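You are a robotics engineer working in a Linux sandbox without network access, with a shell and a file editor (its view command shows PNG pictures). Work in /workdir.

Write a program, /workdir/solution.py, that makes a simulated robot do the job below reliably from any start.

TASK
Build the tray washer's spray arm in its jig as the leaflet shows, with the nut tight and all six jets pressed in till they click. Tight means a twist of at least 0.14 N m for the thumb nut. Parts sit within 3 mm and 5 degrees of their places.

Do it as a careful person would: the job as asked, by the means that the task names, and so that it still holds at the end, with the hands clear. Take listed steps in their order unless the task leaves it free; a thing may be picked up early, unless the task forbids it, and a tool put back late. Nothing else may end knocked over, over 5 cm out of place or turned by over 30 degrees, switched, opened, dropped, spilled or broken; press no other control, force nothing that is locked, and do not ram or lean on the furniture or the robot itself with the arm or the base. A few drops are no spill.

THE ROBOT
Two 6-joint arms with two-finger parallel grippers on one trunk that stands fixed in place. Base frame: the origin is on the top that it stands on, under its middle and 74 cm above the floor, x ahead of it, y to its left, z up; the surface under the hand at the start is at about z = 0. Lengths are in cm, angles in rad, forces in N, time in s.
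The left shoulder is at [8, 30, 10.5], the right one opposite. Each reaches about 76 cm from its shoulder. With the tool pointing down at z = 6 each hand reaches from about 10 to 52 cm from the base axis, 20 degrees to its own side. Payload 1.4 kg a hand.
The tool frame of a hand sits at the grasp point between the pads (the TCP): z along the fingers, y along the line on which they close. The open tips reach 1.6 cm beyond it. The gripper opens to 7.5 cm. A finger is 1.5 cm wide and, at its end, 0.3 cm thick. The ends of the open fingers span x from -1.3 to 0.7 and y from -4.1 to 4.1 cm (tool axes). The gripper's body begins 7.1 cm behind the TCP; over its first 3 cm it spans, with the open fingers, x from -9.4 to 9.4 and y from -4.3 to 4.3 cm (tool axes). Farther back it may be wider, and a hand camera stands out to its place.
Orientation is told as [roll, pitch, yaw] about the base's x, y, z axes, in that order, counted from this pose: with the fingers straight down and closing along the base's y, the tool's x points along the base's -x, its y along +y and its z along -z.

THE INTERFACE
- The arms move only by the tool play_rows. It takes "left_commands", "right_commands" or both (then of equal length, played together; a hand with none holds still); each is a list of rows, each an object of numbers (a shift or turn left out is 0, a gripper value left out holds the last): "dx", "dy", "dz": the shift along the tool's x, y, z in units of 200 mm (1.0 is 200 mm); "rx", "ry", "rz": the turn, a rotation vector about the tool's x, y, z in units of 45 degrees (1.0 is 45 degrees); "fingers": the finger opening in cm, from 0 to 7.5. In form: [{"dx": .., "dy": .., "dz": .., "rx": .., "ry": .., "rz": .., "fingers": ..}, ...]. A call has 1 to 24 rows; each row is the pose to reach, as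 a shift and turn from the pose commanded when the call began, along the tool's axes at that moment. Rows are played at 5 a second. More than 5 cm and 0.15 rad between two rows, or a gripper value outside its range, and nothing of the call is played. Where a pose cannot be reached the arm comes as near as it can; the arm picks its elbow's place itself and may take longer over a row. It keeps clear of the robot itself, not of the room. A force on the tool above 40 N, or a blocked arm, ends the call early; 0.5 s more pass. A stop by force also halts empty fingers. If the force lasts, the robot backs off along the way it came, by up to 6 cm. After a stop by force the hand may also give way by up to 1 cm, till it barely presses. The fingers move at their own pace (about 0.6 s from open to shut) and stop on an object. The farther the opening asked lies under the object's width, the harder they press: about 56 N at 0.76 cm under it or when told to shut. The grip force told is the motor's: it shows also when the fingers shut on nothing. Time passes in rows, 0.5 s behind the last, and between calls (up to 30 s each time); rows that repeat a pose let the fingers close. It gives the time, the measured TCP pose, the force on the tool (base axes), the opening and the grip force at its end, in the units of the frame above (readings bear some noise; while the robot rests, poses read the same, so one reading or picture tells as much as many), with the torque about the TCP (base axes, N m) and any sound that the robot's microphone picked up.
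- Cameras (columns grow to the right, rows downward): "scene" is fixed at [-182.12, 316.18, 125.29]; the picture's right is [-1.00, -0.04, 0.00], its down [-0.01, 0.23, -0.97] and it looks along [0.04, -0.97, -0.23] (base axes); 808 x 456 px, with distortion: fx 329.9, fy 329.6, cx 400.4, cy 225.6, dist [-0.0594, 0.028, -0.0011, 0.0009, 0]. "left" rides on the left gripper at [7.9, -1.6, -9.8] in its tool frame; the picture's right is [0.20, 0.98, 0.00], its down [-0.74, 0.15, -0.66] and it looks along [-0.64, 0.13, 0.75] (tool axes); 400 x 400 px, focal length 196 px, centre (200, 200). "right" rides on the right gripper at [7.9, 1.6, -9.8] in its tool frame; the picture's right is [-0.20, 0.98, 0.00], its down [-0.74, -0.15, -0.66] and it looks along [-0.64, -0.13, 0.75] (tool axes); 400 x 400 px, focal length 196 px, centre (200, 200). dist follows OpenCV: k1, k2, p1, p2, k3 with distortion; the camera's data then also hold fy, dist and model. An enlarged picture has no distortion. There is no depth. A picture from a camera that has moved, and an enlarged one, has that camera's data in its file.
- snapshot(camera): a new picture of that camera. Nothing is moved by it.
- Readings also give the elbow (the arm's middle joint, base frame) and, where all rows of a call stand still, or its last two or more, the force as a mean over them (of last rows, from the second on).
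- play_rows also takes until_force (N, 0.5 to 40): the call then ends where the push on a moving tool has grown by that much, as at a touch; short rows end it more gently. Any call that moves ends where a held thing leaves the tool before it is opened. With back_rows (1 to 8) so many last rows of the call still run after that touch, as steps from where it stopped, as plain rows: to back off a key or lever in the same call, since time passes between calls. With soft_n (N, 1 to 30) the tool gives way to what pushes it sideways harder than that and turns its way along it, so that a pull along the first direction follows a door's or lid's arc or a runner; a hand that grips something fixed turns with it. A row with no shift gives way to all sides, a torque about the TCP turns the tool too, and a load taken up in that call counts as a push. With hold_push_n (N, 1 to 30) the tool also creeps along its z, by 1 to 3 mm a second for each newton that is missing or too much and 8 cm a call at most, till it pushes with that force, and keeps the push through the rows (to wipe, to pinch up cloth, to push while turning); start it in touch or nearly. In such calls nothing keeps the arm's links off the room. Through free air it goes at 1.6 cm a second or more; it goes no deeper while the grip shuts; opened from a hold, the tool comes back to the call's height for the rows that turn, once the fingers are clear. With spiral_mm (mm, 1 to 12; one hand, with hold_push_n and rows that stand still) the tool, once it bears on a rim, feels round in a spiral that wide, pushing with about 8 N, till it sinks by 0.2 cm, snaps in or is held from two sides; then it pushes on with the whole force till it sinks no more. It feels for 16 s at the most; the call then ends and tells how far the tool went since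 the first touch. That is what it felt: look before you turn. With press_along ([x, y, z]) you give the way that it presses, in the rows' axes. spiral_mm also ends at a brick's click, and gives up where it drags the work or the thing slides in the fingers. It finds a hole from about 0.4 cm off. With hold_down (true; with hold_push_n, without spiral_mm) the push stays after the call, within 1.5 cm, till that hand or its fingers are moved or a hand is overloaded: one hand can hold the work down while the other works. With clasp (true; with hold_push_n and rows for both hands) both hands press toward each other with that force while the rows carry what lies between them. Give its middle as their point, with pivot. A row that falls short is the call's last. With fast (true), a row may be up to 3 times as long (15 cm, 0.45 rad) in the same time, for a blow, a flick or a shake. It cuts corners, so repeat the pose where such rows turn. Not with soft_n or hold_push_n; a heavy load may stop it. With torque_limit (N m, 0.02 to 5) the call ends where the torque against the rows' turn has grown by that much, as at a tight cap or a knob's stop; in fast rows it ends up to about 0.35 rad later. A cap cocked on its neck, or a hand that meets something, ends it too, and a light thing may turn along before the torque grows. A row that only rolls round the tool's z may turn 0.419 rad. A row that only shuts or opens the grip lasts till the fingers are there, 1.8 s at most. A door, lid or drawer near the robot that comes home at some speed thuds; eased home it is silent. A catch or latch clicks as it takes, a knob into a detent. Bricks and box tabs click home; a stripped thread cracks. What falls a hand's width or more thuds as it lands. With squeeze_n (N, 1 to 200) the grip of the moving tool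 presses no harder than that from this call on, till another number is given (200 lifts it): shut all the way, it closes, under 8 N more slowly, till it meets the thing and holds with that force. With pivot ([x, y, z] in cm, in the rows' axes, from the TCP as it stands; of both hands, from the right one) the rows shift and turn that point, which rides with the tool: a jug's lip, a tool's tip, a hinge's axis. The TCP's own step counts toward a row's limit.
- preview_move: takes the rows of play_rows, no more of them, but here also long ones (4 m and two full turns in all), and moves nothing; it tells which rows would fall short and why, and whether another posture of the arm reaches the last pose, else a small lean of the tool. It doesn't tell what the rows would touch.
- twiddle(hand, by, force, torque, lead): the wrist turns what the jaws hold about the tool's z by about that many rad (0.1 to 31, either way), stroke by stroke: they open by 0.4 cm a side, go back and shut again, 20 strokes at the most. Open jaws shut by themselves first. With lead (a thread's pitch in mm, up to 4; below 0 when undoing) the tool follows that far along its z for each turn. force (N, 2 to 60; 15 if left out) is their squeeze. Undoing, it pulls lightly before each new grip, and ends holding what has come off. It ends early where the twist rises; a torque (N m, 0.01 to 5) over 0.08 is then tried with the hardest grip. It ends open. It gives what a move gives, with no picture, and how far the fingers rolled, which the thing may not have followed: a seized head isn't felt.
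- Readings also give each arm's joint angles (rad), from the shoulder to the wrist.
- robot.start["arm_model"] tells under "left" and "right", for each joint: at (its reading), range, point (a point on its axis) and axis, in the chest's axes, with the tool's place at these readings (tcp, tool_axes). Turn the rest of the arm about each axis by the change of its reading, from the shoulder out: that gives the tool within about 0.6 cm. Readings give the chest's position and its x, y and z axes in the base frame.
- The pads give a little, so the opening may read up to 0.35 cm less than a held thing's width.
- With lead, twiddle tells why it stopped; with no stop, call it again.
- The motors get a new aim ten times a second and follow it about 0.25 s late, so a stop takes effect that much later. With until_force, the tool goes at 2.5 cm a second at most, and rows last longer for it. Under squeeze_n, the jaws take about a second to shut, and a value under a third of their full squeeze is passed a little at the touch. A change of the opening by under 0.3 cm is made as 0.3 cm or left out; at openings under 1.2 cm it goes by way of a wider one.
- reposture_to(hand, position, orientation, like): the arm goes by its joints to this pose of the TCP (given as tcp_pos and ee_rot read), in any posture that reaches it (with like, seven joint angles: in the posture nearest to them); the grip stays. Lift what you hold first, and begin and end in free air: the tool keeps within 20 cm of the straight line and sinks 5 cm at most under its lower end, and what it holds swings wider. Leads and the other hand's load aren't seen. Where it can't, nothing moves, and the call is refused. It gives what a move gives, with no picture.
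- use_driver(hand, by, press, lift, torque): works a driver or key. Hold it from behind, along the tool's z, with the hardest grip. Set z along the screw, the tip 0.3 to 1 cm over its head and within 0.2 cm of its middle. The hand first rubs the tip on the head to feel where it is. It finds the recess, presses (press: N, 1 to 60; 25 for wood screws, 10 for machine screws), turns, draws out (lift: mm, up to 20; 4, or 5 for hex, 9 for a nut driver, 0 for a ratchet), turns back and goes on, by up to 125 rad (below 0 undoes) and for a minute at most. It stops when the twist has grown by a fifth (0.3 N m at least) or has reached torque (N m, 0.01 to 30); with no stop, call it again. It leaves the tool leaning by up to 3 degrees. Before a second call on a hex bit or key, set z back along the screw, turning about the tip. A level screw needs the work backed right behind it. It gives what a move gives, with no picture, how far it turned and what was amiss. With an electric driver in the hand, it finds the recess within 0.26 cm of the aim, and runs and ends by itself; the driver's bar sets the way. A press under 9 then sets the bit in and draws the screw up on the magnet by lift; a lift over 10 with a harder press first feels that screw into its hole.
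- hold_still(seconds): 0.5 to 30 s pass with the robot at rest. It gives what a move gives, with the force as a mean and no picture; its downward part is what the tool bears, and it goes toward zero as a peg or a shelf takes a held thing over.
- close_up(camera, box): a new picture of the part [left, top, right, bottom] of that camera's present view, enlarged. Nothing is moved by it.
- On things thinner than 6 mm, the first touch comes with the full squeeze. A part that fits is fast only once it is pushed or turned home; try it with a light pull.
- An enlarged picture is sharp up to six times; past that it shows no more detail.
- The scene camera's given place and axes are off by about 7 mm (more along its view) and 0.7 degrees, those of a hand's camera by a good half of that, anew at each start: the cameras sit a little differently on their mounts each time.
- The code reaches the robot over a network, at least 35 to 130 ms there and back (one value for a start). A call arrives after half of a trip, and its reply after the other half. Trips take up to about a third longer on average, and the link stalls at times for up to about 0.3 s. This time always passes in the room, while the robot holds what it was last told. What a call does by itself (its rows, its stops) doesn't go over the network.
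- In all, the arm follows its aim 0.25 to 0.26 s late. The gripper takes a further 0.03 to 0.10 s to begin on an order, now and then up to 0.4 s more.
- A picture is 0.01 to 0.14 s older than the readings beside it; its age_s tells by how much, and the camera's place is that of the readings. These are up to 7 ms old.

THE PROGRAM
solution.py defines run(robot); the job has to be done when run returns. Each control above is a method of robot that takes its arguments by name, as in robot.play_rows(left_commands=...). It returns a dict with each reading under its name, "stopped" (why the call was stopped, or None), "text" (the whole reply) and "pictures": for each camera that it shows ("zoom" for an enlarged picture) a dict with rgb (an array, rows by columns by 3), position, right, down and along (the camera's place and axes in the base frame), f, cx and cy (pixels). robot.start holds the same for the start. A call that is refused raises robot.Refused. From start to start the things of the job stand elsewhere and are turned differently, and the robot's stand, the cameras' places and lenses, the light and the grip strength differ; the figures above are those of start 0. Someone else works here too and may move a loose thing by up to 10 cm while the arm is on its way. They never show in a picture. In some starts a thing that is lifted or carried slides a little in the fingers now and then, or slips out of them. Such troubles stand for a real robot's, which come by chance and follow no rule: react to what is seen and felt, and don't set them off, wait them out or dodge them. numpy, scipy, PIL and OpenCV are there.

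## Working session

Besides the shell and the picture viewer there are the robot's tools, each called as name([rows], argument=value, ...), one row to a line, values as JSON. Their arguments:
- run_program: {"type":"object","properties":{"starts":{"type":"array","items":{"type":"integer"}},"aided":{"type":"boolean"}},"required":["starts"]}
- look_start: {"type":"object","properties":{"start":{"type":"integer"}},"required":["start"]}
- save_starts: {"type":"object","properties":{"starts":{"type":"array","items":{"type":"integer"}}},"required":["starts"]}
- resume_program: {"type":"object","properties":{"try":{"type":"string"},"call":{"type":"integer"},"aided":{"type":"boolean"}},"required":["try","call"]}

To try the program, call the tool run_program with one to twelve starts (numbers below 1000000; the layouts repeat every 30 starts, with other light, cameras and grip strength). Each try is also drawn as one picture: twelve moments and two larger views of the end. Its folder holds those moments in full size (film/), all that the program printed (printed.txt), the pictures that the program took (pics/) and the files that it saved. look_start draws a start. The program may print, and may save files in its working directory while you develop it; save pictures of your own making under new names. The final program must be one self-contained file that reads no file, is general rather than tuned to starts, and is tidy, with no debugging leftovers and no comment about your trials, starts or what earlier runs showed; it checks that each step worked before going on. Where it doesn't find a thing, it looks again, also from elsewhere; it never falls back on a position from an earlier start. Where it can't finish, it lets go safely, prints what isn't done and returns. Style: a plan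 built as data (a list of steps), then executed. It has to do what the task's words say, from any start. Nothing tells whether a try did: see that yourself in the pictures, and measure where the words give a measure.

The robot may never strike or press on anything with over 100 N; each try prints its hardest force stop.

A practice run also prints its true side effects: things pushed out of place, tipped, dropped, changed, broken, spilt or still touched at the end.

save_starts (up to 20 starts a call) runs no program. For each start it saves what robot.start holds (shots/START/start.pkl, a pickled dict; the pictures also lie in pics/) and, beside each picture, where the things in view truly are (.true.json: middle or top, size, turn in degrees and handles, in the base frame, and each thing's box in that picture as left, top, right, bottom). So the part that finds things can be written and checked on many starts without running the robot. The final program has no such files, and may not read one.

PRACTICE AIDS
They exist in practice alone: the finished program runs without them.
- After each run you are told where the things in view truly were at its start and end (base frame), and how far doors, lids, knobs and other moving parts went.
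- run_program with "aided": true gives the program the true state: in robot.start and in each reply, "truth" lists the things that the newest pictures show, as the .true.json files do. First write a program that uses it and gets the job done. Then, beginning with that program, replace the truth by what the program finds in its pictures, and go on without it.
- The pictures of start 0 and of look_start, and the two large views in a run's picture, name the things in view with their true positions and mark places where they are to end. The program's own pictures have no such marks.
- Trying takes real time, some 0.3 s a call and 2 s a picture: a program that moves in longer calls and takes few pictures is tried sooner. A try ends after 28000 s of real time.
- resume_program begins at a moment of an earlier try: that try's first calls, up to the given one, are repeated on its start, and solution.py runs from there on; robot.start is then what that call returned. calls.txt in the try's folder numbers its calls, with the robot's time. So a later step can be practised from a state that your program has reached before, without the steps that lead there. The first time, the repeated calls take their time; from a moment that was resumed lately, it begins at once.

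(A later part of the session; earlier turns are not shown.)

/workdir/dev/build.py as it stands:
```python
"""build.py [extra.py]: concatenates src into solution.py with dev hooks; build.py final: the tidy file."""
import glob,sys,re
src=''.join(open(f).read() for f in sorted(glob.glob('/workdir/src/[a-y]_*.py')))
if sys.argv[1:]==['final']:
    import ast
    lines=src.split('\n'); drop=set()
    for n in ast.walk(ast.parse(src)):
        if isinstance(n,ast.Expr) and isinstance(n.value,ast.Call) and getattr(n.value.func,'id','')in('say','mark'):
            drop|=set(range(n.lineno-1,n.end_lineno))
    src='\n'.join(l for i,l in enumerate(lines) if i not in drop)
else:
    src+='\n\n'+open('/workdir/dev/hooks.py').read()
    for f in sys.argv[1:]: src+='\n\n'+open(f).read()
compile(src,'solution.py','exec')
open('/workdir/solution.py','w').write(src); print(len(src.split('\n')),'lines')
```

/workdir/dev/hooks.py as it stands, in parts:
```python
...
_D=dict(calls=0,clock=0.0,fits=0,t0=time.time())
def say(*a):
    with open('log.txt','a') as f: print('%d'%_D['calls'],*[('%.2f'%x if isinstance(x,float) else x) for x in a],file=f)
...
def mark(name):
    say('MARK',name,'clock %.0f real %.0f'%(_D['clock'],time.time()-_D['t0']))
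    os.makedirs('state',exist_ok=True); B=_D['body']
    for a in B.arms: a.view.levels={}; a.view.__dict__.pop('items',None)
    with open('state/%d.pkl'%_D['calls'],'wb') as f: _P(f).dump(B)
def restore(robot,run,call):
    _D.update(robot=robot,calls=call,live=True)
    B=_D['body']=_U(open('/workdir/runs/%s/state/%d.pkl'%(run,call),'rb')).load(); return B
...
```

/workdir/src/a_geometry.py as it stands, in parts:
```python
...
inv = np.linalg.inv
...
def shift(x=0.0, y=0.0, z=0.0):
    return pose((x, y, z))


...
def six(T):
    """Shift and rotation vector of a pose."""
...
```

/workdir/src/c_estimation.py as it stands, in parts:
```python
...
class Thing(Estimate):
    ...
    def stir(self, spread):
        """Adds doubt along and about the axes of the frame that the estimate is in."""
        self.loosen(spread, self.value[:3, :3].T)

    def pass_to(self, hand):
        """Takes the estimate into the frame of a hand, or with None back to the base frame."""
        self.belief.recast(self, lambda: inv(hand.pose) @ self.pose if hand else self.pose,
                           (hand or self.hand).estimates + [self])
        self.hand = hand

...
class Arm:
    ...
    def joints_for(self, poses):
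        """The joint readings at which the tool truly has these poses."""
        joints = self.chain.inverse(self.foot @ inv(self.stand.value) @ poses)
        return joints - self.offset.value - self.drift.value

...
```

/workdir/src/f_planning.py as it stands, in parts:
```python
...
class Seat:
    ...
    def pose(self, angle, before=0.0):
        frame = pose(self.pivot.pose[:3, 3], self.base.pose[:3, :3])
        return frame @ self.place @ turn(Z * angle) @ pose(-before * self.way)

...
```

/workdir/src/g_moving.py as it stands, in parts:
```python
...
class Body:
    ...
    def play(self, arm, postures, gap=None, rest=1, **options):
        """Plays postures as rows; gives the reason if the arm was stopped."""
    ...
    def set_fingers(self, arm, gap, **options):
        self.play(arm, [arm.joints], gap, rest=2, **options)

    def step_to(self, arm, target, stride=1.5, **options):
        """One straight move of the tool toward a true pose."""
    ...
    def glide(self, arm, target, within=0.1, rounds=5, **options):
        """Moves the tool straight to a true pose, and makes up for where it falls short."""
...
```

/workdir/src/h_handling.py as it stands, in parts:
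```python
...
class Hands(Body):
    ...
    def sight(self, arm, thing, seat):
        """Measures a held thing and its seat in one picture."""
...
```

```bash
cd /workdir && cat src/f_planning.py
```

```text
# ------------------------------------------------------------------------------------------------
# Grasps, seats, and the choice among them
# ------------------------------------------------------------------------------------------------

DOWN = turn(Y * PI)
PAD = np.array([-0.05, 0, TIP - 0.55])          # the point of the pads that a grasp aims with
LIFT = 3.5                                      # the straight way down to a grasp and up from it

# tool and held are the tool's poses in the thing's frame before and after the fingers shut; with
# a final grasp the thing can be fitted, the others only serve to lay it somewhere else.
Grasp = collections.namedtuple("Grasp", "tool held width cost final")


def make_grasp(kind, x, z, yaw, lean, width, cost=0.0, final=False, askew=0.0, lowest=0.25):
    """A grasp of a lying thing at (x, 0, z); a lean above 0 lifts the camera, one below lowers it."""
    hand = DOWN @ turn(Y * lean) @ pose(-PAD)
    ends = carry(hand, [(FINGER[0, 1], 0, TIP), (FINGER[0, 2], 0, TIP)])
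    centre = inv(resting(kind, 0, 0, 0)) @ shift(x, 0, max(z, lowest - ends[:, 2].min()))
    tool, held = (centre @ turn(Z * (yaw + by)) @ hand for by in (askew, 0))
    return Grasp(tool, held, width, cost + 1.5 * lean ** 2 + 3 * abs(askew), final)


@functools.lru_cache(maxsize=None)
def grasps(kind):
    make, found = functools.partial(make_grasp, kind), []
    leans, both = (0, -0.2, 0.2, -0.4, 0.4, -0.6, -0.75), (0, PI)
    if kind in ("axle", "ring", "nut"):
        z, width = {"axle": (3.4, 1.6), "ring": (0.6, 3.2), "nut": (1.1, 2.94)}[kind]
        for yaw, lean in itertools.product(np.arange(24) * PI / 12, leans):
            found.append(make(0, z, yaw, lean, width, final=abs(lean) < (0.1 if kind == "nut" else 0.5)))
    elif kind == "tube":
        for x, yaw, lean in itertools.product((0, -2.5, 2.5, -5, 5, -8, 8), both, leans[:5]):
            found.append(make(x, 1.3, yaw, lean, TUBE_SIDE, abs(x) / 3, abs(x) < 6))
    elif kind == "stopper":
        for yaw, lean in itertools.product(both, leans):
            if yaw and abs(lean) < 0.5:
                found.append(make(-0.95 - 0.5 * max(-lean, 0), 0.94, yaw, lean, 2.56, final=True))
            for askew in (0, -0.4, 0.4):
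                found.append(make(0.8, 0.94, yaw, lean, 1.91, 0.2, askew=askew))
                found.append(make(-0.8, 0.94, yaw, lean, 2.56, 0.5, askew=askew))
            found.append(make(0.9, 0.94, yaw + PI / 2, lean, 4.8, 0.8))
    else:
        size = JETS[kind]
        radius, length = size["radius"], size["length"] + JET_HEIGHT
        for yaw, lean in [(PI, -0.55), (PI, -0.65), (PI, -0.73), (0, 0.5), (0, 0.6)]:
            found.append(make(0.3, radius, yaw, lean, 2 * radius, 2.2 - 4 * abs(lean), True))
        for yaw, lean in itertools.product(both, leans):
            for askew, z in ((0, radius), (0, radius + 0.35), (-0.4, radius), (0.4, radius)):
                found.append(make(0.05, z, yaw, lean, 2 * radius, 2 * (z - radius), askew=askew))
            found.append(make(1.2 - length / 2, radius, yaw + PI / 2, lean, length, 1.0))
    return found


class Seat:
    """Where a part ends: its pose on a base, about the axis of a pivot, and how it gets there.

    The part may be turned about its z by any of the turns.  way is the direction of the push in
    the part's frame, travel its length from where the part is still clear; the aim is checked for
    the last time at aim before the end."""

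    def __init__(self, base, place, turns, way, travel, aim=None, pivot=None):
        self.base, self.pivot, self.place, self.turns = base, pivot or base, place, turns
        self.way, self.travel, self.aim = way, travel, travel if aim is None else aim

    def pose(self, angle, before=0.0):
        frame = pose(self.pivot.pose[:3, 3], self.base.pose[:3, :3])
        return frame @ self.place @ turn(Z * angle) @ pose(-before * self.way)

    @property
    def direction(self):
        return self.pose(0)[:3, :3] @ self.way


def seats_for(scene, kind):
    """The seats of a kind of part that are still free."""
    jig, axle, tube = (scene.one(name) for name in ("jig", "axle", "tube"))
    any_turn = np.arange(24) * PI / 12
    if kind == "axle":
        seats = [Seat(jig, shift(z=PLATE), np.arange(4) * PI / 2, -Z, 1.0)]
    elif kind == "ring":
        seats = [Seat(jig, shift(z=1.4), any_turn, -Z, 5.4, 3.9, axle)]
    elif kind == "tube":
        seats = [Seat(jig, shift(z=SEAT - PLATE), (0, PI), -Z, 4.2, 2.7, axle)]
    elif kind == "nut":
        seats = [Seat(jig, shift(z=5.3), any_turn, -Z, 1.5, pivot=axle)]
    elif kind == "stopper":
        seats = [Seat(tube, turn(Z * end) @ shift(-TUBE_END, 0, TUBE_SIDE / 2), (0,), X, PLUG)
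                 for end in (0, PI)]
    else:
        seats = [Seat(tube, shift(x, 0, TUBE_SIDE), any_turn, -Z, JETS[kind]["length"])
                 for x in HOLES[kind]]
    taken = [thing.pose[:3, 3] for thing in scene.every(kind) if thing.seat]
    return [seat for seat in seats if all(norm(seat.pose(0)[:3, 3] - spot) > 2.5 for spot in taken)]


Move = collections.namedtuple("Move", "cost arm grasp spot")


class Planner:
    """Chooses the hand and the grasp for a part, and where to lay it down if none leads home."""

    def __init__(self, scene):
        self.scene = scene

    def rate(self, arm, tools, gaps, retreats, but, quick=False):
        """The cost of bringing the tool to each pose from that pose plus a retreat; inf if it fails."""
        away = tools.copy()
        away[:, :3, 3] += retreats
        joints, joints_away = arm.joints_for(tools), arm.joints_for(away)
        room = np.minimum(arm.chain.room(joints), arm.chain.room(joints_away))
        costs = np.where(room > 0.04, 2 * ramp(room, 0.35, 0) ** 2, np.inf)
        chosen = np.flatnonzero(np.isfinite(costs) & (not quick))
        for some in np.array_split(chosen, 1 + len(chosen) // 200) if len(chosen) else ():
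            gap = np.broadcast_to(gaps, len(tools))[some]
            checks = [(joints, gap + 0.8), (joints, gap), ((joints + joints_away) / 2, gap + 0.8),
                      (joints_away, gap + 0.8)]
            table, things = np.min([self.scene.clearance(arm, q[some], g, but=but)
                                    for q, g in checks], axis=0)
            costs[some] += np.where((table > 0.1) & (things > 0.03),
                                    3 * ramp(things, 0.7, 0) ** 2, np.inf)
        return costs

    def at_places(self, arm, thing, places, chosen, after=False, quick=False):
        """The costs of taking or laying down a thing, for each of the places and grasps."""
        tools = places[:, None] @ np.array([g.held if after else g.tool for g in chosen])
        gaps = np.tile([g.width for g in chosen], len(places))
        costs = self.rate(arm, tools.reshape(-1, 4, 4), gaps, LIFT * Z, [thing], quick)
        return costs.reshape(len(places), -1)

    def at_seat(self, arm, thing, seat, holds, widths):
        """The costs of fitting a thing, for each of the seat's turns and each hold."""
        tools = np.array([seat.pose(angle) for angle in seat.turns])[:, None] @ holds
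        retreat = -seat.direction * (seat.travel + 0.6)
        costs = self.rate(arm, tools.reshape(-1, 4, 4), np.tile(widths, len(tools)), retreat, [thing])
        return costs.reshape(len(tools), -1)

    def free_spots(self, thing):
        """Places on the table to lay a thing down, and a cost for how crowded each is."""
        points = GRID[::7, ::7][cv2.erode(self.scene.table.astype(np.uint8),
                                          np.ones((31, 31)))[::7, ::7] > 0].astype(float)
        points = points[(points[:, 0] > 12) & (points[:, 0] < 52)]
        yaws = np.arange(12) * PI / 6 if thing.kind in RESTING or thing.kind == "tube" else [0]
        places = np.array([resting(thing.kind, x, y, yaw) for x, y, _ in points for yaw in yaws])
        outline = thing.shape.points[::1 + len(thing.shape.points) // 25]
        outline = (outline @ places[:, :3, :3].transpose(0, 2, 1) + places[:, None, :3, 3])
        room = np.min([other.shape.distance(carry(inv(other.pose), outline.reshape(-1, 3)))
                       for other in self.scene.things if other is not thing], axis=0)
        room = room.reshape(len(places), -1).min(1)
        return places[room > 2], 1.5 * ramp(room[room > 2], 6, 2)

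    def plan(self, thing, seats, detour=True):
        """The best Move toward one of the seats; without seats, toward any free spot."""
        table, arms = grasps(thing.kind), self.scene.arms
        own = np.array([g.cost for g in table])
        final = np.flatnonzero([g.final for g in table])
        take, home = {}, {arm: np.full(len(table), np.inf) for arm in arms}
        for arm in arms:
            take[arm] = own + self.at_places(arm, thing, thing.pose[None], table)[0]
            for seat in seats:
                costs = self.at_seat(arm, thing, seat, np.array([table[i].held for i in final]),
                                     [table[i].width for i in final])
                home[arm][final] = np.minimum(home[arm][final], costs.min(0))
        direct = min((Move((take[a] + home[a]).min(), a, table[(take[a] + home[a]).argmin()], None)
                      for a in arms), key=lambda move: move.cost)
        say("# plan", thing.kind, thing.middle, "take", np.array([take[a].min() for a in arms]), "home",
            np.array([home[a].min() for a in arms]), "direct", direct.cost)
        if direct.cost < 3.5 or (np.isfinite(direct.cost) and not detour):
            return direct
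        best = min(direct, self.detour(thing, take, {a: home[a] + own for a in arms}),
                   key=lambda move: move.cost)
        return best if np.isfinite(best.cost) else None

    def detour(self, thing, take, home):
        """The best Move to a spot on the table, given the costs of each grasp here and at home."""
        table, arms = grasps(thing.kind), self.scene.arms
        places, crowding = self.free_spots(thing)

        def legs(costs, some, after, quick):
            rows = [(np.full(len(some), np.inf), None, None)]
            for arm in arms:
                chosen = [i for i in np.argsort(costs[arm])[:16] if np.isfinite(costs[arm][i])]
                if chosen:
                    there = self.at_places(arm, thing, places[some], [table[i] for i in chosen],
                                           after, quick)
                    rows += [(costs[arm][i] + there[:, k], arm, table[i]) for k, i in enumerate(chosen)]
            costs = np.array([row[0] for row in rows])
            return costs.min(0), [rows[k][1:] for k in costs.argmin(0)]

        def totals(some, quick):
            (first, ways), (second, _) = legs(take, some, True, quick), legs(home, some, False, quick)
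            nearer = 20 + 0.2 * norm(places[some, :2, 3] - (25, 0), axis=1)
            return first + np.minimum(second, nearer) + crowding[some] + 2, ways

        rough, best = totals(np.arange(len(places)), True)[0], Move(np.inf, None, None, None)
        order = np.argsort(rough)[:min(240, np.isfinite(rough).sum())]
        for some in np.split(order, range(24, len(order), 24)) if len(order) else ():
            if rough[some[0]] > best.cost - 0.5:
                break
            costs, ways = totals(some, False)
            k = costs.argmin()
            best = min(best, Move(costs[k], *ways[k], places[some[k]]), key=lambda move: move.cost)
        return best

    def opening(self, arm, thing, grasp):
        """The opening of the fingers that leaves the most room to a thing and its neighbours."""
        spare = np.arange(0.4, 2.1, 0.2)
        joints = np.tile(arm.joints_for(thing.pose @ grasp.tool), (len(spare), 1))
        room = self.scene.clearance(arm, joints, grasp.width + spare, but=[thing])[1]
        return min(grasp.width + spare[np.minimum(room + 0.1, spare / 2).argmax()], 7.5)

    def best_seat(self, arm, thing, seats):
        """The (cost, seat, turn) at which a held thing is fitted best."""
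        found = []
        for seat in seats:
            costs = self.at_seat(arm, thing, seat, inv(thing.value)[None], [thing.width])[:, 0]
            found.append((costs.min(), seat, seat.turns[costs.argmin()]))
        return min(found, key=lambda entry: entry[0])

    def viewpoint(self, thing):
        """The arm, and the pose of its tool, that give a good look at a thing."""
        options = list(itertools.product(np.arange(16) * PI / 8, (0, 0.3, -0.3, -0.6), (7, 10, 15)))
        tools = np.array([pose(thing.middle) @ turn(Z * yaw) @ DOWN @ turn(Y * lean)
                          @ shift(-1.5, 0, -distance) for yaw, lean, distance in options])
        found, outline = [], carry(thing.pose, thing.shape.points[::1 + len(thing.shape.points) // 40])
        for arm in self.scene.arms:
            joints = arm.joints_for(tools)
            usable = np.flatnonzero(arm.chain.room(joints) > 0.05)
            if not len(usable):
                continue
            room = np.min(self.scene.clearance(arm, joints[usable], 6.0), axis=0)
            for k in usable[room > 1.5]:
                eye = (tools[k] @ arm.mount.value)[:3, 3]
                hidden = sum(other.shape.hides(carry(inv(other.pose), outline),
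                                               carry(inv(other.pose), eye), -0.05).mean()
                             for other in self.scene.things if other is not thing
                             and norm(other.middle - thing.middle) < other.shape.radius + 8)
                steep = unit(eye - thing.middle)[2]
                found.append((0.15 * options[k][2] + 4 * abs(steep - 0.9) + 6 * hidden
                              + 0.2 * abs(joints[k] - arm.joints).max(), arm, tools[k]))
        return min(found, key=lambda entry: entry[0], default=(0, None, None))[1:]

    def route(self, arm, goal, gap, load):
        """Postures that lead from the present one to a goal with room all round; None if none do."""
        start, rng = arm.joints, np.random.default_rng(0)
        ends = np.min(self.scene.clearance(arm, np.array([start, goal]), gap, load), axis=0)

        def judge(vias):
            path = rows_along(arm.chain, [start, *vias, goal], 2.5)
            if arm.chain.room(np.array(vias)).min() < min(0.0, arm.chain.room(start)):
                return np.inf, vias
            room = np.min(self.scene.clearance(arm, path, gap, load), axis=0)
            steps = np.arange(len(path))
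            wanted = np.minimum(3, np.minimum(ends[0] + 0.8 * (steps + 1), ends[1] + 0.8 * steps[::-1]))
            lack = np.maximum(wanted - room, 0)
            return 0.1 * len(path) + np.sum(lack ** 2) + 100 * (room < 0.4 * wanted - 0.1).any(), vias

        raised = np.eye(6)[1]
        options = [[start - a * raised, goal - b * raised]
                   for a, b in ((0, 0), (0.2, 0), (0, 0.2), (0.2, 0.2), (0.45, 0.45))]
        best = judge(options[0])
        if best[0] > 0.1 * len(rows_along(arm.chain, [start, goal], 2.5)) + 0.2:
            tucked = [np.r_[q[0], -0.2, 1.8, 1.2, PI / 2, q[5]] for q in (start, goal)]
            options.append([options[3][0], *tucked, options[3][1]])
            best = min(map(judge, options), key=lambda entry: entry[0])
        for attempt in range(150):
            if best[0] < (8 if attempt < 30 else 100):
                break
            vias = best[1] if len(best[1]) > 2 else [best[1][0], sum(best[1]) / 2, best[1][1]]
            shaken = [q + rng.normal(0, 0.25, 6) * (rng.random() < 0.5) for q in vias]
            best = min(best, judge(shaken), key=lambda entry: entry[0])
        say("# route", round(best[0], 1), attempt, len(best[1]), ends)
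        return rows_along(arm.chain, [start, *best[1], goal], 3.5) if best[0] < 100 else None


def rows_along(chain, postures, step):
    """Postures along a polygon, no more than a step and 0.13 rad of the tool apart."""
    rows = []
    for a, b in zip(postures, postures[1:]):
        tools = chain.forward(np.linspace(a, b, 9))
        shifts = norm(np.diff(tools[:, :3, 3], axis=0), axis=1)
        turns = norm(np.diff(tools[:, :3, :3], axis=0), axis=(1, 2)) / np.sqrt(2)
        count = int(np.ceil(8 * max(shifts.max() / step, turns.max() / 0.125) - 1e-6))
        rows += list(np.linspace(a, b, count + 1)[1:])
    return np.array(rows or [postures[-1]])
```

```bash
cd /workdir && cat src/g_moving.py src/h_handling.py
```

```text
# ------------------------------------------------------------------------------------------------
# Moving and looking
# ------------------------------------------------------------------------------------------------

class Trouble(Exception):
    """An attempt has failed; the job may go on with another one."""


# Poses of the survey: reach, bearing (inward from the arm's foot), height, lean of the tool.
SURVEY = [(20, -0.3, 15, 0), (20, 0.3, 15, 0), (20, 0.85, 15, 0), (20, 1.35, 15, 0),
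          (26, 1.1, 22, -0.4), (26, 0.55, 22, -0.4), (26, 0, 22, -0.4), (26, -0.55, 22, -0.4),
          (26, -1.1, 22, -0.4), (20, -1.4, 15, 0), (20, -0.85, 15, 0)]
PARKED = SURVEY[-1]


class Body:
    """The robot with what it knows: moves the arms and takes pictures."""

    def __init__(self, robot):
        self.robot, self.scene = robot, Scene(robot.start)
        self.planner, self.arms = Planner(self.scene), self.scene.arms
        self.heard = ""

    def call(self, control, **arguments):
        reply = getattr(self.robot, control)(**arguments)
        if "left_tcp_pos" in reply:
            for arm in self.arms:
                arm.note(reply)
                arm.wander(arm.joints)
        self.heard += reply["text"]
        return reply

    def load(self, arm):
        return next((thing for thing in self.scene.things if thing.hand is arm), None)

    def play(self, arm, postures, gap=None, rest=1, **options):
        """Plays postures as rows; gives the reason if the arm was stopped."""
        poses, origin = list(arm.chain.forward(np.array(postures))), arm.chain.forward(arm.joints)
        poses += poses[-1:] * rest
        for first in range(0, len(poses), 22):
            steps = [six(inv(origin) @ T) / np.repeat([20, PI / 4], 3) for T in poses[first:first + 22]]
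            rows = [dict(zip(("dx", "dy", "dz", "rx", "ry", "rz"), step.tolist())) for step in steps]
            if gap is not None:
                rows = [dict(row, fingers=float(np.clip(gap, 0, 7.5))) for row in rows]
            stopped = self.call("play_rows", **{arm.name + "_commands": rows}, **options)["stopped"]
            if stopped:
                return stopped
            origin = poses[first:first + 22][-1]
        return None

    def set_fingers(self, arm, gap, **options):
        self.play(arm, [arm.joints], gap, rest=2, **options)

    def step_to(self, arm, target, stride=1.5, **options):
        """One straight move of the tool toward a true pose."""
        here = arm.pose
        way = six(inv(here) @ target)
        count = int(max(norm(way[:3]) / stride, norm(way[3:]) / 0.1)) + 1
        postures = arm.joints_for(np.array([between(here, target, (k + 1) / count)
                                            for k in range(count)]))
        if arm.chain.room(postures).min() < -0.3:
            raise Trouble("a pose is out of reach")
        play, base = arm.play, arm.joints[0]
        for posture in postures:
            if abs(posture[0] - base - play) > 0.0006:
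                play = -np.sign(posture[0] - base - play) * arm.PLAY
            base = posture[0] = posture[0] - play
        return self.play(arm, postures, **options)

    def glide(self, arm, target, within=0.1, rounds=5, **options):
        """Moves the tool straight to a true pose, and makes up for where it falls short."""
        for _ in range(rounds):
            miss = six(inv(arm.pose) @ target)
            if norm(miss[:3]) < within and norm(miss[3:]) < 0.005 + within / 10:
                break
            stopped = self.step_to(arm, target, **options)
            if stopped:
                return stopped
        return None

    def travel(self, arm, target, gap=None, within=0.4):
        """Takes the tool to a true pose round all that is in the way, the other arm parked."""
        self.park(next(other for other in self.arms if other is not arm))
        self.swing_to(arm, arm.joints_for(target), gap)
        if self.glide(arm, target, within, rounds=2):
            raise Trouble("the arm has met something")

    def swing_to(self, arm, goal, gap=None):
        path = self.planner.route(arm, goal, max(arm.gap, gap or 0), self.load(arm))
        if path is None:
            raise Trouble("there is no free way for the arm")
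        if self.play(arm, path, gap):
            raise Trouble("the arm was stopped on its way")

    def survey_posture(self, arm, reach, bearing, height, lean):
        return arm.chain.inverse(shift(*arm.foot[:2, 3], height) @ turn(-Z * arm.side * bearing)
                                 @ shift(reach) @ DOWN @ turn(Y * lean))

    def park(self, arm):
        goal = self.survey_posture(arm, *PARKED)
        if abs(goal - arm.joints).max() > 0.2:
            self.swing_to(arm, goal)

    def snap(self, arm):
        return Picture(arm, self.call("snapshot", camera=arm.name)["pictures"][arm.name])

    def zoom(self, arm, points, border=0.8):
        """An enlarged picture of some points in the base frame, with a border round them."""
        view = arm.view
        points = carry(inv(arm.pose @ arm.mount.value), points)
        pixels = view.project(points)
        low, high = pixels.min(0), pixels.max(0)
        size = np.clip(max(high - low) + 2 * border * view.f / max(points[:, 2].mean(), 5),
                       view.size / 5.5, view.size)
        corner = np.clip((low + high - size) / 2, 0, view.size - size)
        box = [int(value) for value in (*corner, *(corner.astype(int) + int(size)))]
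        return Picture(arm, self.call("close_up", camera=arm.name, box=box)["pictures"]["zoom"])

    def calibrate_camera(self, arm):
        """Finds where a camera truly sits from its view of the fingers at two openings."""
        for gap in (3.0, 7.5):
            self.set_fingers(arm, gap)
            self.set_fingers(arm, gap)
            ends = carry(arm.pose, [(0, side * gap / 2, z) for side in (-1, 1) for z in (TIP, -4)])
            self.scene.measure_fingers(self.zoom(arm, ends, 1.2))

    def survey(self):
        """Looks over the whole table with both hands, and finds what is not known yet."""
        scene, pictures = self.scene, []
        first = scene.table is None
        for arm in self.arms:
            if not first:
                self.park(next(other for other in self.arms if other is not arm))
            for number, place in enumerate(SURVEY):
                goal = self.survey_posture(arm, *place)
                if first:
                    self.play(arm, rows_along(arm.chain, [arm.joints, goal], 4), 7.5)
                else:
                    self.swing_to(arm, goal, 7.5)
                if first and number == 0:
                    self.calibrate_camera(arm)
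                pictures.append(self.snap(arm))
        if first:
            pictures += [arm.view for arm in self.arms]
            calibrate_joints(scene.belief, self.arms, pictures)
            scene.find_large(pictures)
            for arm, foot in zip(self.arms, scene.every("foot")):
                foot.value = shift(*arm.stand.value[:2, 3])
            scene.find_small(pictures, scene.missing())
        else:
            scene.review(pictures)


# ------------------------------------------------------------------------------------------------
# Handling the parts
# ------------------------------------------------------------------------------------------------

class Hands(Body):
    """What the robot can do with a single part."""

    def look(self, arm, thing):
        """Measures a thing in an enlarged picture; tells whether it is where it was expected."""
        if thing.kind == "tube":
            return self.scene.measure(self.snap(arm), thing)
        return self.scene.measure(self.zoom(arm, thing.corners), thing)

    def inspect(self, thing):
        """Takes a close look at how a loose thing lies."""
        scene = self.scene
        arm, tool = self.planner.viewpoint(thing)
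        if arm is None:
            raise Trouble(f"no hand can look at the {thing.kind}")
        self.travel(arm, tool, 6.0)
        scene.review([self.snap(arm)])
        if thing not in scene.things:
            raise Trouble(f"the {thing.kind} has been moved")
        if thing.kind != "tube" and not scene.identify(self.zoom(arm, thing.corners, 1.8), thing):
            scene.things.remove(thing)
            raise Trouble(f"the {thing.kind} is not where it seemed to be")
        thing.inspected = True

    def pick(self, arm, thing, grasp):
        """Takes a thing from where it lies and lifts it."""
        def over(height):
            return shift(z=height) @ thing.pose @ grasp.tool

        self.travel(arm, over(LIFT), self.planner.opening(arm, thing, grasp))
        if not self.look(arm, thing):
            thing.inspected = False
            raise Trouble(f"the {thing.kind} does not lie as expected")
        self.glide(arm, over(LIFT), 0.3)
        for height, within in ((1.6, 0.15), (0, 0.08)):
            if self.glide(arm, over(height), within, rounds=4, until_force=20):
                thing.inspected = False
                raise Trouble("the fingers have met something")
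            self.look(arm, thing)
        self.glide(arm, over(0), 0.1, rounds=2)
        say("# at grasp", six(inv(over(0)) @ arm.pose))
        self.grip(arm, thing, grasp)
        self.glide(arm, shift(z=LIFT) @ arm.pose, 0.5, rounds=2)
        self.check_hold(arm, thing)

    def grip(self, arm, thing, grasp):
        """Shuts the fingers, which centres the thing between them."""
        thing.pass_to(arm)
        self.set_fingers(arm, 0)
        thing.stir((0.04, 0.6, 0.04, 0.08, 0.03, 0.4))
        self.scene.belief.absorb(lambda: six(thing.value @ grasp.held)[1::2] / (0.03, 0.015, 0.015),
                                 [thing])
        thing.width = grasp.width
        say("# grip", thing.kind, arm.gap, grasp.width, six(thing.value @ grasp.held))

    def check_hold(self, arm, thing):
        """Makes sure that a thing is still in the fingers, and finds out how."""
        if abs(arm.gap + 0.15 - thing.width) > 0.4:
            raise Trouble(f"the {thing.kind} is not in the fingers as it should be")
        for spread in (0.02, 0.3):
            thing.stir(spread * np.array([1, 0.1, 1, 0.03, 0.7, 0.03]))
            if self.look(arm, thing):
                return
        raise Trouble(f"the {thing.kind} has turned in the fingers")

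    def let_go(self, arm, thing, retreat):
        """Opens the fingers a little and takes the hand away."""
        thing.pass_to(None)
        self.set_fingers(arm, thing.width + 0.8)
        self.glide(arm, pose(retreat) @ arm.pose, 0.4, rounds=2)

    def advance(self, arm, tool, direction, end, force, steered=np.inf):
        """Moves in short steps along a line of poses, tool(way left), till the way left is down to
        an end or the push has grown by a force.  Beyond steered it no longer makes up for being
        led aside.  Gives the way left."""
        def left():
            return (tool(0) - arm.pose)[:3, 3] @ direction

        rest, lead = arm.force @ direction, 0.0
        while left() > end + 0.03 and rest - arm.force @ direction < force and lead < 0.6 + force / 6:
            before = left()
            step = min(before - end + 0.08, 0.3 if before - steered > -0.6 else 0.6)
            target = tool(before - step) if before > steered else pose(step * direction) @ arm.pose
            stopped = self.step_to(arm, target)
            lead = max(lead + step - before + left(), 0)
            say("#  adv left %.2f lead %.2f" % (left(), lead), six(inv(tool(left())) @ arm.pose),
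                arm.force)
            if stopped:
                break
        way = left()
        if lead > 0.3:
            self.step_to(arm, pose((0.2 - lead) * direction) @ arm.pose)
        return way

    def lay_down(self, arm, thing, place):
        """Lays a held thing on the table."""
        def tool(height):
            return shift(z=height) @ place @ inv(thing.value)

        self.travel(arm, tool(LIFT))
        self.check_hold(arm, thing)
        self.glide(arm, tool(0.6), 0.2, rounds=2)
        self.advance(arm, tool, -Z, -0.4, 4, steered=0.3)
        self.let_go(arm, thing, LIFT * Z)
        thing.put(place, (0.4, 0.4, 0.03, 0.01, 0.01, 0.1))
        thing.inspected = self.look(arm, thing)

    def sight(self, arm, thing, seat):
        """Measures a held thing and its seat in one picture."""
        spots = [(seat.pose(0, before)[:3, 3] + 2.2 * side) for before in (0, seat.aim)
                 for side in (X, -X, Y, -Y)]
        picture = self.zoom(arm, np.vstack(spots + [thing.pose[:3, 3]]), 0.3)
        found = [self.scene.measure(picture, other)
                 for other in dict.fromkeys([thing, seat.base, seat.pivot])]
        return found[0] and any(found[1:])

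    def insert(self, arm, thing, seat, angle):
        """Brings a held thing into its seat as far as it goes; gives the way that is left."""
        def tool(before):
            return seat.pose(angle, before) @ inv(thing.value)

        self.travel(arm, tool(seat.travel + 1.2))
        self.check_hold(arm, thing)
        self.scene.review([self.snap(arm)])
        self.sight(arm, thing, seat)
        for before in (0.9, 0.6, 0.4, 0.25, 0.25, 0.25):
            self.glide(arm, tool(seat.travel + before), 0.05, rounds=2)
            self.sight(arm, thing, seat)
            miss = np.cross((tool(0) - arm.pose)[:3, 3], seat.direction)
            say("# miss", norm(miss))
            if before < 0.5 and norm(miss) < 0.06:
                break
        say("# aim", six(inv(tool(seat.travel + 0.25)) @ arm.pose), np.sqrt(np.diag(
            self.scene.belief.doubt(lambda: inv(seat.pose(angle)) @ thing.pose, arm.estimates + list(
                dict.fromkeys([thing, seat.base, seat.pivot]))))))
        mark("aimed")
        return self.advance(arm, tool, seat.direction, -0.4, 8, steered=seat.aim - 0.1)

    def is_seated(self, arm, thing, seat, angle, before=0.0, doubt=0.02):
        """Whether a thing that was let go shows at its seat, so far before the end."""
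        others = list(dict.fromkeys([seat.base, seat.pivot]))
        self.scene.belief.recast(thing, lambda: seat.pose(angle, before), others)
        thing.loosen(np.r_[np.where(seat.way, doubt, 0.04), 0.003, 0.003, 0.02 / thing.shape.radius])
        found = self.sight(arm, thing, seat)
        say("# seated", found, six(inv(seat.pose(angle)) @ thing.pose))
        return found
```

```bash
cd /workdir && ls runs/020_start0 && cut -c1-1500 runs/020_start0/replies.txt | head -8; cat runs/020_start0/log.txt | tail -20; cat dev/rp.sh dev/lg.sh; tail -n 30 runs/019_start0/log.txt | cut -c1-220
```

```text
calls.txt
film
film.png
fits
log.txt
pics
printed.txt
replies.txt
solution.py
state
299 twiddle {'hand': 'left', 'by': 20, 'force': 20, 'torque': 0.25, 'lead': 1.25} clock: 394.9 | left_tcp_pos: [32.0, 8.42, 8.33] | left_ee_rot: [0.063, -0.024, -2.647] | left_force: [0.2, -0.7, -0.6] | left_mean force: [0.7, -0.38, 0.37] | left_ft_torque: [-0.02, 0.02, 0.0] | left_finger_gap: 7.46 | left_finger_force: 0.1 | left_joint angles: [0.798, 0.161, 0.0, 1.817, 1.112, 1.529, -1.848] | left_elbow: [10.29, 25.6, 36.6] | right_tcp_pos: [19.18, -45.14, 15.1] | right_ee_rot: [0.0, -0.007, -0.855] | right_force: [0.2, 0.1, -0.2] | right_mean force: [-0.06, 0.18, -0.27] | right_ft_torque: [0.03, -0.02, -0.03] | right_finger_gap: 3.72 | right_finger_force: 0.0 | right_joint angles: [-0.855, -0.106, 0.0, 1.82, 1.419, 1.571, 0.0] | right_elbow: [5.51, -29.39, 36.8] | chest position: [0.01, 0.03, 10.5] | chest axes: [[1.0, 0.0, 0.0], [0.0, 1.0, 0.0], [0.0, 0.0, 1.0]] | fingers rolled: 0.052 | strokes: 3
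300 twiddle {'hand': 'left', 'by': 20, 'force': 20, 'torque': 0.25, 'lead': 1.25} clock: 468.6 | left_tcp_pos: [31.97, 8.86, 7.96] | left_ee_rot: [0.051, -0.038, -2.217] | left_force: [0.2, 1.1, 0.5] | left_mean force: [-1.0, 0.94, -0.47] | left_ft_torque: [-0.01, -0.02, 0.04] | left_finger_gap: 7.5 | left_finger_force: 0.0 | left_joint angles: [0.798, 0.218, 0.0, 1.758, 1.11, 1.541, -1.417] | left_elbow: [11.4, 24.49, 36.29] | right_tcp_pos: [19.18, -45.13, 15.11] | right_ee_rot: [0.002, -0.005, -0.853] | right_force: [-0.2, -0.5, -0.3] | right_mean force: [-0.11, 0.11, 0.04] | right_ft_torque: [0.01, 0.01, 0.0] | right_finger_gap: 3.72 | right_finger_force: 0.0 | right_joint angles: [-0.855, -0.105, 0.0, 1.82, 1.421, 1.569, 0.0] | right_elbow: [5.51, -29.39, 36.8] | chest position: [0.01, 0.03, 10.5] | chest axes: [[1.0, 0.0, 0.0], [0.0, 1.0, 0.0], [0.0, 0.0, 1.0]] | fingers rolled: 0.0 | strokes: 2 | stopped: the twist at the wrist rose to the torque asked for
301 twiddle {'hand': 'left', 'by': 20, 'force': 20, 'torque': 0.25, 'lead': 1.25} clock: 533.7 | left_tcp_pos: [32.08, 9.35, 7.89] | left_ee_rot: [0.073, -0.022, -2.389] | left_force: [0.4, 0.1, 0.8] | left_mean force: [0.75, 0.03, 0.18] | left_ft_torque: [0.06, -0.03, 0.04] | left_finger_gap: 7.48 | left_finger_force: 0.1 | left_joint angles: [0.789, 0.166, 0.0, 1.829, 1.075, 1.546, -1.597] | left_elbow: [10.48, 25.48, 36.5] | right_tcp_pos: [19.17, -45.11, 15.11] | right_ee_rot: [0.002, -0.005, -0.853] | right_force: [-0.7, 0.4, 0.4] | right_mean force: [0.09, -0.12, 0.11] | right_ft_torque: [-0.01, 0.0, -0.03] | right_finger_gap: 3.72 | right_finger_force: 0.1 | right_joint angles: [-0.855, -0.105, 0.0, 1.82, 1.421, 1.569, 0.0] | right_elbow: [5.51, -29.39, 36.8] | chest position: [0.01, 0.03, 10.5] | chest axes: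 [[1.0, 0.0, 0.0], [0.0, 1.0, 0.0], [0.0, 0.0, 1.0]] | fingers rolled: 0.017 | strokes: 2
302 play_rows {'left_commands': 4} clock: 535.0 | left_tcp_pos: [31.77, 8.4, 11.36] | left_ee_rot: [0.068, -0.044, -2.363] | left_force: [-1.6, 1.6, -0.7] | left_ft_torque: [-0.03, -0.06, -0.03] | left_finger_gap: 7.48 | left_finger_force: 0.0 | left_joint angles: [0.806, 0.178, 0.0, 1.67, 1.225, 1.527, -1.553] | left_elbow: [10.58, 25.2, 36.5] | right_tcp_pos: [19.17, -45.11, 15.11] | right_ee_rot: [0.002, -0.005, -0.853] | right_force: [0.0, 0.3, 0.6] | right_ft_torque: [0.01, 0.0, 0.0] | right_finger_gap: 3.72 | right_finger_force: 0.0 | right_joint angles: [-0.855, -0.105, 0.0, 1.82, 1.421, 1.569, 0.0] | right_elbow: [5.51, -29.39, 36.8] | left joints allow a turn about the tool's z of: [0.349, -3.84] | chest position: [0.01, 0.03, 10.5] | chest axes: [[1.0, 0.0, 0.0], [0.0, 1.0, 0.0], [0.0, 0.0, 1.0]]
303 play_rows {'left_commands': 2} clock: 536.0 | left_tcp_pos: [31.93, 8.38, 11.43] | left_ee_rot: [0.052, -0.051, -2.346] | left_force: [-2.1, 2.2, -2.2] | left_ft_torque: [-0.02, -0.02, -0.03] | left_finger_gap: 7.48 | left_finger_force: 0.1 | left_joint angles: [0.801, 0.197, 0.0, 1.644, 1.248, 1.52, -1.543] | left_elbow: [11.0, 24.8, 36.39] | right_tcp_pos: [19.17, -45.11, 15.11] | right_ee_rot: [0.002, -0.005, -0.853] | right_force: [-0.6, 0.2, 0.0] | right_ft_torque: [-0.02, -0.01, 0.0] | right_finger_gap: 3.72 | right_finger_force: 0.0 | right_joint angles: [-0.855, -0.105, 0.0, 1.82, 1.421, 1.569, 0.0] | right_elbow: [5.51, -29.39, 36.8] | left joints allow a turn about the tool's z of: [0.349, -3.84] | chest position: [0.01, 0.03, 10.5] | chest axes: [[1.0, 0.0, 0.0], [0.0, 1.0, 0.0], [0.0, 0.0, 1.0]]
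304 play_rows {'left_commands': 2} clock: 537.0 | left_tcp_pos: [31.97, 8.51, 11.3] | left_ee_rot: [0.05, -0.052, -2.34] | left_force: [0.8, -0.5, 0.4] | left_ft_torque: [-0.03, -0.02, 0.01] | left_finger_gap: 7.48 | left_finger_force: 0.0 | left_joint angles: [0.798, 0.197, 0.0, 1.649, 1.243, 1.52, -1.539] | left_elbow: [11.01, 24.91, 36.41] | right_tcp_pos: [19.17, -45.11, 15.11] | right_ee_rot: [0.002, -0.005, -0.853] | right_force: [-0.2, 0.5, 1.3] | right_ft_torque: [-0.01, 0.0, -0.01] | right_finger_gap: 3.72 | right_finger_force: 0.0 | right_joint angles: [-0.855, -0.105, 0.0, 1.82, 1.421, 1.569, -0.002] | right_elbow: [5.51, -29.39, 36.8] | left joints allow a turn about the tool's z of: [0.349, -3.84] | chest position: [0.01, 0.03, 10.5] | chest axes: [[1.0, 0.0, 0.0], [0.0, 1.0, 0.0], [0.0, 0.0, 1.0]]
305 play_rows {'left_commands': 2} clock: 537.9 | left_tcp_pos: [31.87, 8.64, 11.33] | left_ee_rot: [0.056, -0.05, -2.339] | left_force: [0.9, -1.2, 1.1] | left_ft_torque: [0.04, 0.03, 0.0] | left_finger_gap: 7.48 | left_finger_force: 0.0 | left_joint angles: [0.796, 0.185, 0.0, 1.662, 1.236, 1.52, -1.541] | left_elbow: [10.82, 25.09, 36.4] | right_tcp_pos: [19.17, -45.11, 15.11] | right_ee_rot: [0.002, -0.005, -0.853] | right_force: [0.2, -0.3, -0.7] | right_ft_torque: [-0.02, 0.02, -0.02] | right_finger_gap: 3.72 | right_finger_force: 0.1 | right_joint angles: [-0.855, -0.105, 0.0, 1.82, 1.421, 1.569, -0.002] | right_elbow: [5.51, -29.39, 36.8] | left joints allow a turn about the tool's z of: [0.349, -3.84] | chest position: [0.01, 0.03, 10.5] | chest axes: [[1.0, 0.0, 0.0], [0.0, 1.0, 0.0], [0.0, 0.0, 1.0]]
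306 play_rows {'left_commands': 2} clock: 538.8 | left_tcp_pos: [31.94, 8.68, 11.32] | left_ee_rot: [0.056, -0.049, -2.346] | left_force: [0.6, -0.6, 0.2] | left_ft_torque: [0.01, 0.0, 0.01] | left_finger_gap: 7.48 | left_finger_force: 0.0 | left_joint angles: [0.796, 0.187, 0.0, 1.662, 1.236, 1.524, -1.548] | left_elbow: [10.82, 25.09, 36.4] | right_tcp_pos: [19.17, -45.11, 15.11] | right_ee_rot: [0.002, -0.005, -0.853] | right_force: [0.0, -0.4, 0.6] | right_ft_torque: [-0.02, 0.01, -0.01] | right_finger_gap: 3.72 | right_finger_force: 0.1 | right_joint angles: [-0.855, -0.105, 0.0, 1.82, 1.421, 1.569, -0.002] | right_elbow: [5.51, -29.39, 36.8] | left joints allow a turn about the tool's z of: [0.349, -3.84] | chest position: [0.01, 0.03, 10.5] | chest axes: [[1.0, 0.0, 0.0], [0.0, 1.0, 0.0], [0.0, 0.0, 1.0]]
299 tw [-0.07  0.07  1.09  0.01  0.    0.3 ]
300 tw [ 0.28 -0.25  1.39  0.    0.02 -0.13]
301 tw [ 0.62 -0.52  1.49 -0.01  0.02  0.05]
307    fit nut q 0.83 ev 1365/1662 strain 3.7 [ 0.12  0.05  0.64  0.37 -0.17 -0.37]
307    fit jig q 0.97 ev 533/565 strain 7.6 [ 0.03 -0.02 -0.25 -0.05 -0.33 -0.23]
307    fit axle q 1.00 ev 56/51 strain 9.0 [ 0.1  -0.09  0.06 -0.03 -0.01  0.05]
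307 # seated True [ 0.01 -0.05  0.6  -0.    0.   -0.  ]
307 MARK nut clock 539 real 324
#!/bin/bash
# rp.sh RUN FROM TO ARM
awk -v a=$2 -v b=$3 '$1>=a && $1<=b' /workdir/runs/$1/replies.txt | python3 -c "
import sys,re
for l in sys.stdin:
    p=l.strip().split(' | '); other='right' if '$4'=='left' else 'left'
    print(' '.join(x.replace('$4_','').replace('finger_','') for x in p if not x.startswith((other+'_','chest','$4_joint','$4_elbow','$4 joints','$4_mean'))).replace(', ',',').replace('_commands','').replace('play_rows ','')[:${5:-260}])"
#!/bin/bash
# lg.sh RUN FROM [TO] [grep-out pattern]
awk -v a=$2 -v b=${3:-99999} '$1>=a && $1<=b' /workdir/runs/$1/log.txt | grep -v -E "${4:-^$}" | sed -E 's/ +/ /g; s/\[ /[/g; s/ \]/]/g; s/-0\. /0 /g; s/0\. /0 /g; s/ # / /' | cut -c1-150
278    fit tube q 0.94 ev 846/902 strain 2.0 [ 0.08  0.03  0.03  0.13 -0.07 -0.06]
279    fit nut q 0.91 ev 856/936 strain 0.3 [-0.01 -0.01 -0.01 -0.1   0.3  -0.09]
279    fit jig q 0.96 ev 510/569 strain 10.6 [ 0.   -0.01 -0.14 -0.15 -0.55  0.26]
279    fit axle q 0.85 ev 379/401 strain 24.6 [ 0.11 -0.05  0.13 -1.05 -0.22  0.04]
282    fit nut q 0.89 ev 1006/1109 strain 0.6 [ 0.01  0.01  0.04 -0.    0.25  0.24]
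282    fit jig q 0.99 ev 589/570 strain 8.0 [ 0.02 -0.07 -0.14 -0.01 -0.54  0.14]
282    fit axle q 0.87 ev 330/369 strain 15.6 [ 0.04 -0.08  0.07 -0.99  0.02 -0.21]
282 # miss 0.12
285    fit nut q 0.87 ev 989/1120 strain 0.1 [ 0.01  0.01  0.02 -0.05  0.05  0.09]
285    fit jig q 0.97 ev 488/516 strain 5.5 [ 0.02  0.   -0.12 -0.   -0.38  0.28]
285    fit axle q 0.90 ev 337/356 strain 14.1 [ 0.05 -0.06  0.07 -0.92 -0.04 -0.19]
285 # miss 0.04
288    fit nut q 0.87 ev 971/1121 strain 0.1 [0.   0.   0.01 0.07 0.1  0.09]
288    fit jig q 1.00 ev 417/514 strain 4.5 [-0.03 -0.02 -0.11 -0.05 -0.37  0.09]
288    fit axle q 0.89 ev 325/344 strain 13.6 [ 0.04 -0.07  0.08 -0.85 -0.03 -0.17]
288 # miss 0.07
291    fit nut q 0.87 ev 1024/1163 strain 0.1 [0.   0.   0.   0.07 0.04 0.19]
291    fit jig q 0.99 ev 459/454 strain 5.3 [ 0.   -0.04 -0.11  0.01 -0.44  0.08]
291    fit axle q 0.91 ev 276/300 strain 10.6 [ 0.04 -0.06  0.05 -0.78  0.07 -0.13]
291 # miss 0.05
291 # aim [ 0.03 -0.04  0.01  0.   -0.   -0.01] [0.03 0.02 0.05 0.   0.   0.01]
291 MARK aimed clock 316 real 263
292 #  adv left 1.50 lead 0.06 [-0.03  0.05  0.    0.   -0.    0.  ] [ 2.9 -3.1  1. ]
293 #  adv left 1.18 lead 0.04 [-0.01 -0.   -0.    0.   -0.    0.  ] [ 0.3 -0.5  0.2]
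294 #  adv left 0.91 lead 0.06 [-0.02 -0.01 -0.    0.   -0.    0.  ] [ 0.8 -0.1  0.2]
295 #  adv left 0.70 lead 0.16 [-0.02 -0.   -0.    0.   -0.    0.  ] [ 0.  -0.1  3. ]
296 #  adv left 0.68 lead 0.74 [-0.02 -0.05 -0.   -0.    0.    0.  ] [ 2.7 -2.6  6.7]
297 #  adv left 0.62 lead 1.28 [-0.   -0.11 -0.   -0.01  0.    0.01] [ 1.1 -0.7  8.7]
298 LEFT 0.62
298 MARK inserted clock 322 real 270
```

```bash
cd /workdir && cat > /tmp/x5.py <<'EOF'
def run(robot):
    try:
        B=restore(robot,'019_start0',298); arm,th,seat,angle=B.last
        hold=inv(th.value); th.pass_to(None)
        def tool(a,h): return seat.pose(a,h)@hold
        def j7(a): return arm.joints_for(tool(a,.6))[5]
        say('range',arm.chain.range[5],j7(angle),j7(angle+.1))
        lo,hi=arm.chain.range[5]
        a0=angle+(hi-.25-j7(angle)); a1=angle+(lo+.25-j7(angle))
        def sweep(a,b,h,**o):
            n=int(abs(b-a)/.12)+1
            r=B.play(arm,arm.joints_for(np.array([tool(x,h) for x in np.linspace(a,b,n+1)[1:]])),**o)
            return r
        def rep(n,a,h):
            r=_D['last']; say(n,six(inv(tool(a,h))@arm.pose),arm.force,np.array(r['left_ft_torque']),arm.gap)
        old=B.call
        def call(c,**k):
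            r=old(c,**k); _D['last']=r; return r
        B.call=call
        h=.62; a=angle
        for k in range(3):
            B.set_fingers(arm,4.0)
            sweep(a,a0,h); B.glide(arm,tool(a0,h),.08,rounds=3); rep('back',a0,h)
            th.stir((0.02,0.02,.1,.01,.01,.1)); B.sight(arm,th,seat); say('nut',six(inv(seat.pose(0))@th.pose))
            B.set_fingers(arm,0,squeeze_n=30); B.set_fingers(arm,0); rep('grip',a0,h)
            B.step_to(arm,shift(z=-.5)@arm.pose); rep('push',a0,h)
            parts=np.linspace(a0,a1,5)
            for p,q in zip(parts,parts[1:]):
                s=sweep(p,q,h,torque_limit=.5); rep('turn '+str(s),q,h)
                if s: break
            a=q; B.step_to(arm,shift(z=.4)@arm.pose)
        B.set_fingers(arm,4.0); th.stir((0.02,0.02,.1,.01,.01,.1)); B.sight(arm,th,seat); say('nut',six(inv(seat.pose(0))@th.pose))
        del B.call; mark('x')
    except Exception: print(traceback.format_exc()[-600:])
EOF
python dev/build.py /tmp/x5.py
```

```text
1848 lines
```

resume_program(try="019_start0", call=298)

```text
start 0: the program ran to its end; ended at 400 s after 45 calls; force stops 0; side effects: none; picture: runs/021_start0/film.png
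truly, at the start (base frame, cm): spray tube middle [11.8, 1.8, 1.3], turned 87.0 degrees; end stopper middle [51.2, 44.3, 1.0], turned 132.0 degrees; end stopper middle [38.3, -16.0, 1.0], turned 174.0 degrees; thumb nut middle [44.9, -27.0, 0.8], turned 40.0 degrees; blue jet middle [38.9, 29.6, 1.0], turned -179.0 degrees; blue jet middle [35.2, 45.2, 1.0], turned -163.0 degrees; blue jet middle [34.9, 39.1, 1.0], turned -56.0 degrees; red jet middle [45.9, 37.0, 1.1], turned -100.0 degrees; jet holder middle [27.5, 40.0, 1.2], turned -90.0 degrees; leaflet middle [59.7, -0.3, 13.3], turned -91.0 degrees
truly, at the end (base frame, cm): brass axle middle [32.5, 9.0, 4.6], turned -92.0 degrees; bearing ring middle [32.5, 9.0, 3.2], turned -71.0 degrees; spray tube middle [32.5, 9.0, 5.1], turned 90.0 degrees; end stopper middle [38.3, -16.0, 1.0], turned 174.0 degrees; thumb nut middle [32.5, 9.0, 7.8], turned 5.0 degrees; leaflet middle [59.7, -0.3, 13.3], turned -91.0 degrees; jet holder middle [27.5, 40.0, 1.2], turned -90.0 degrees
```

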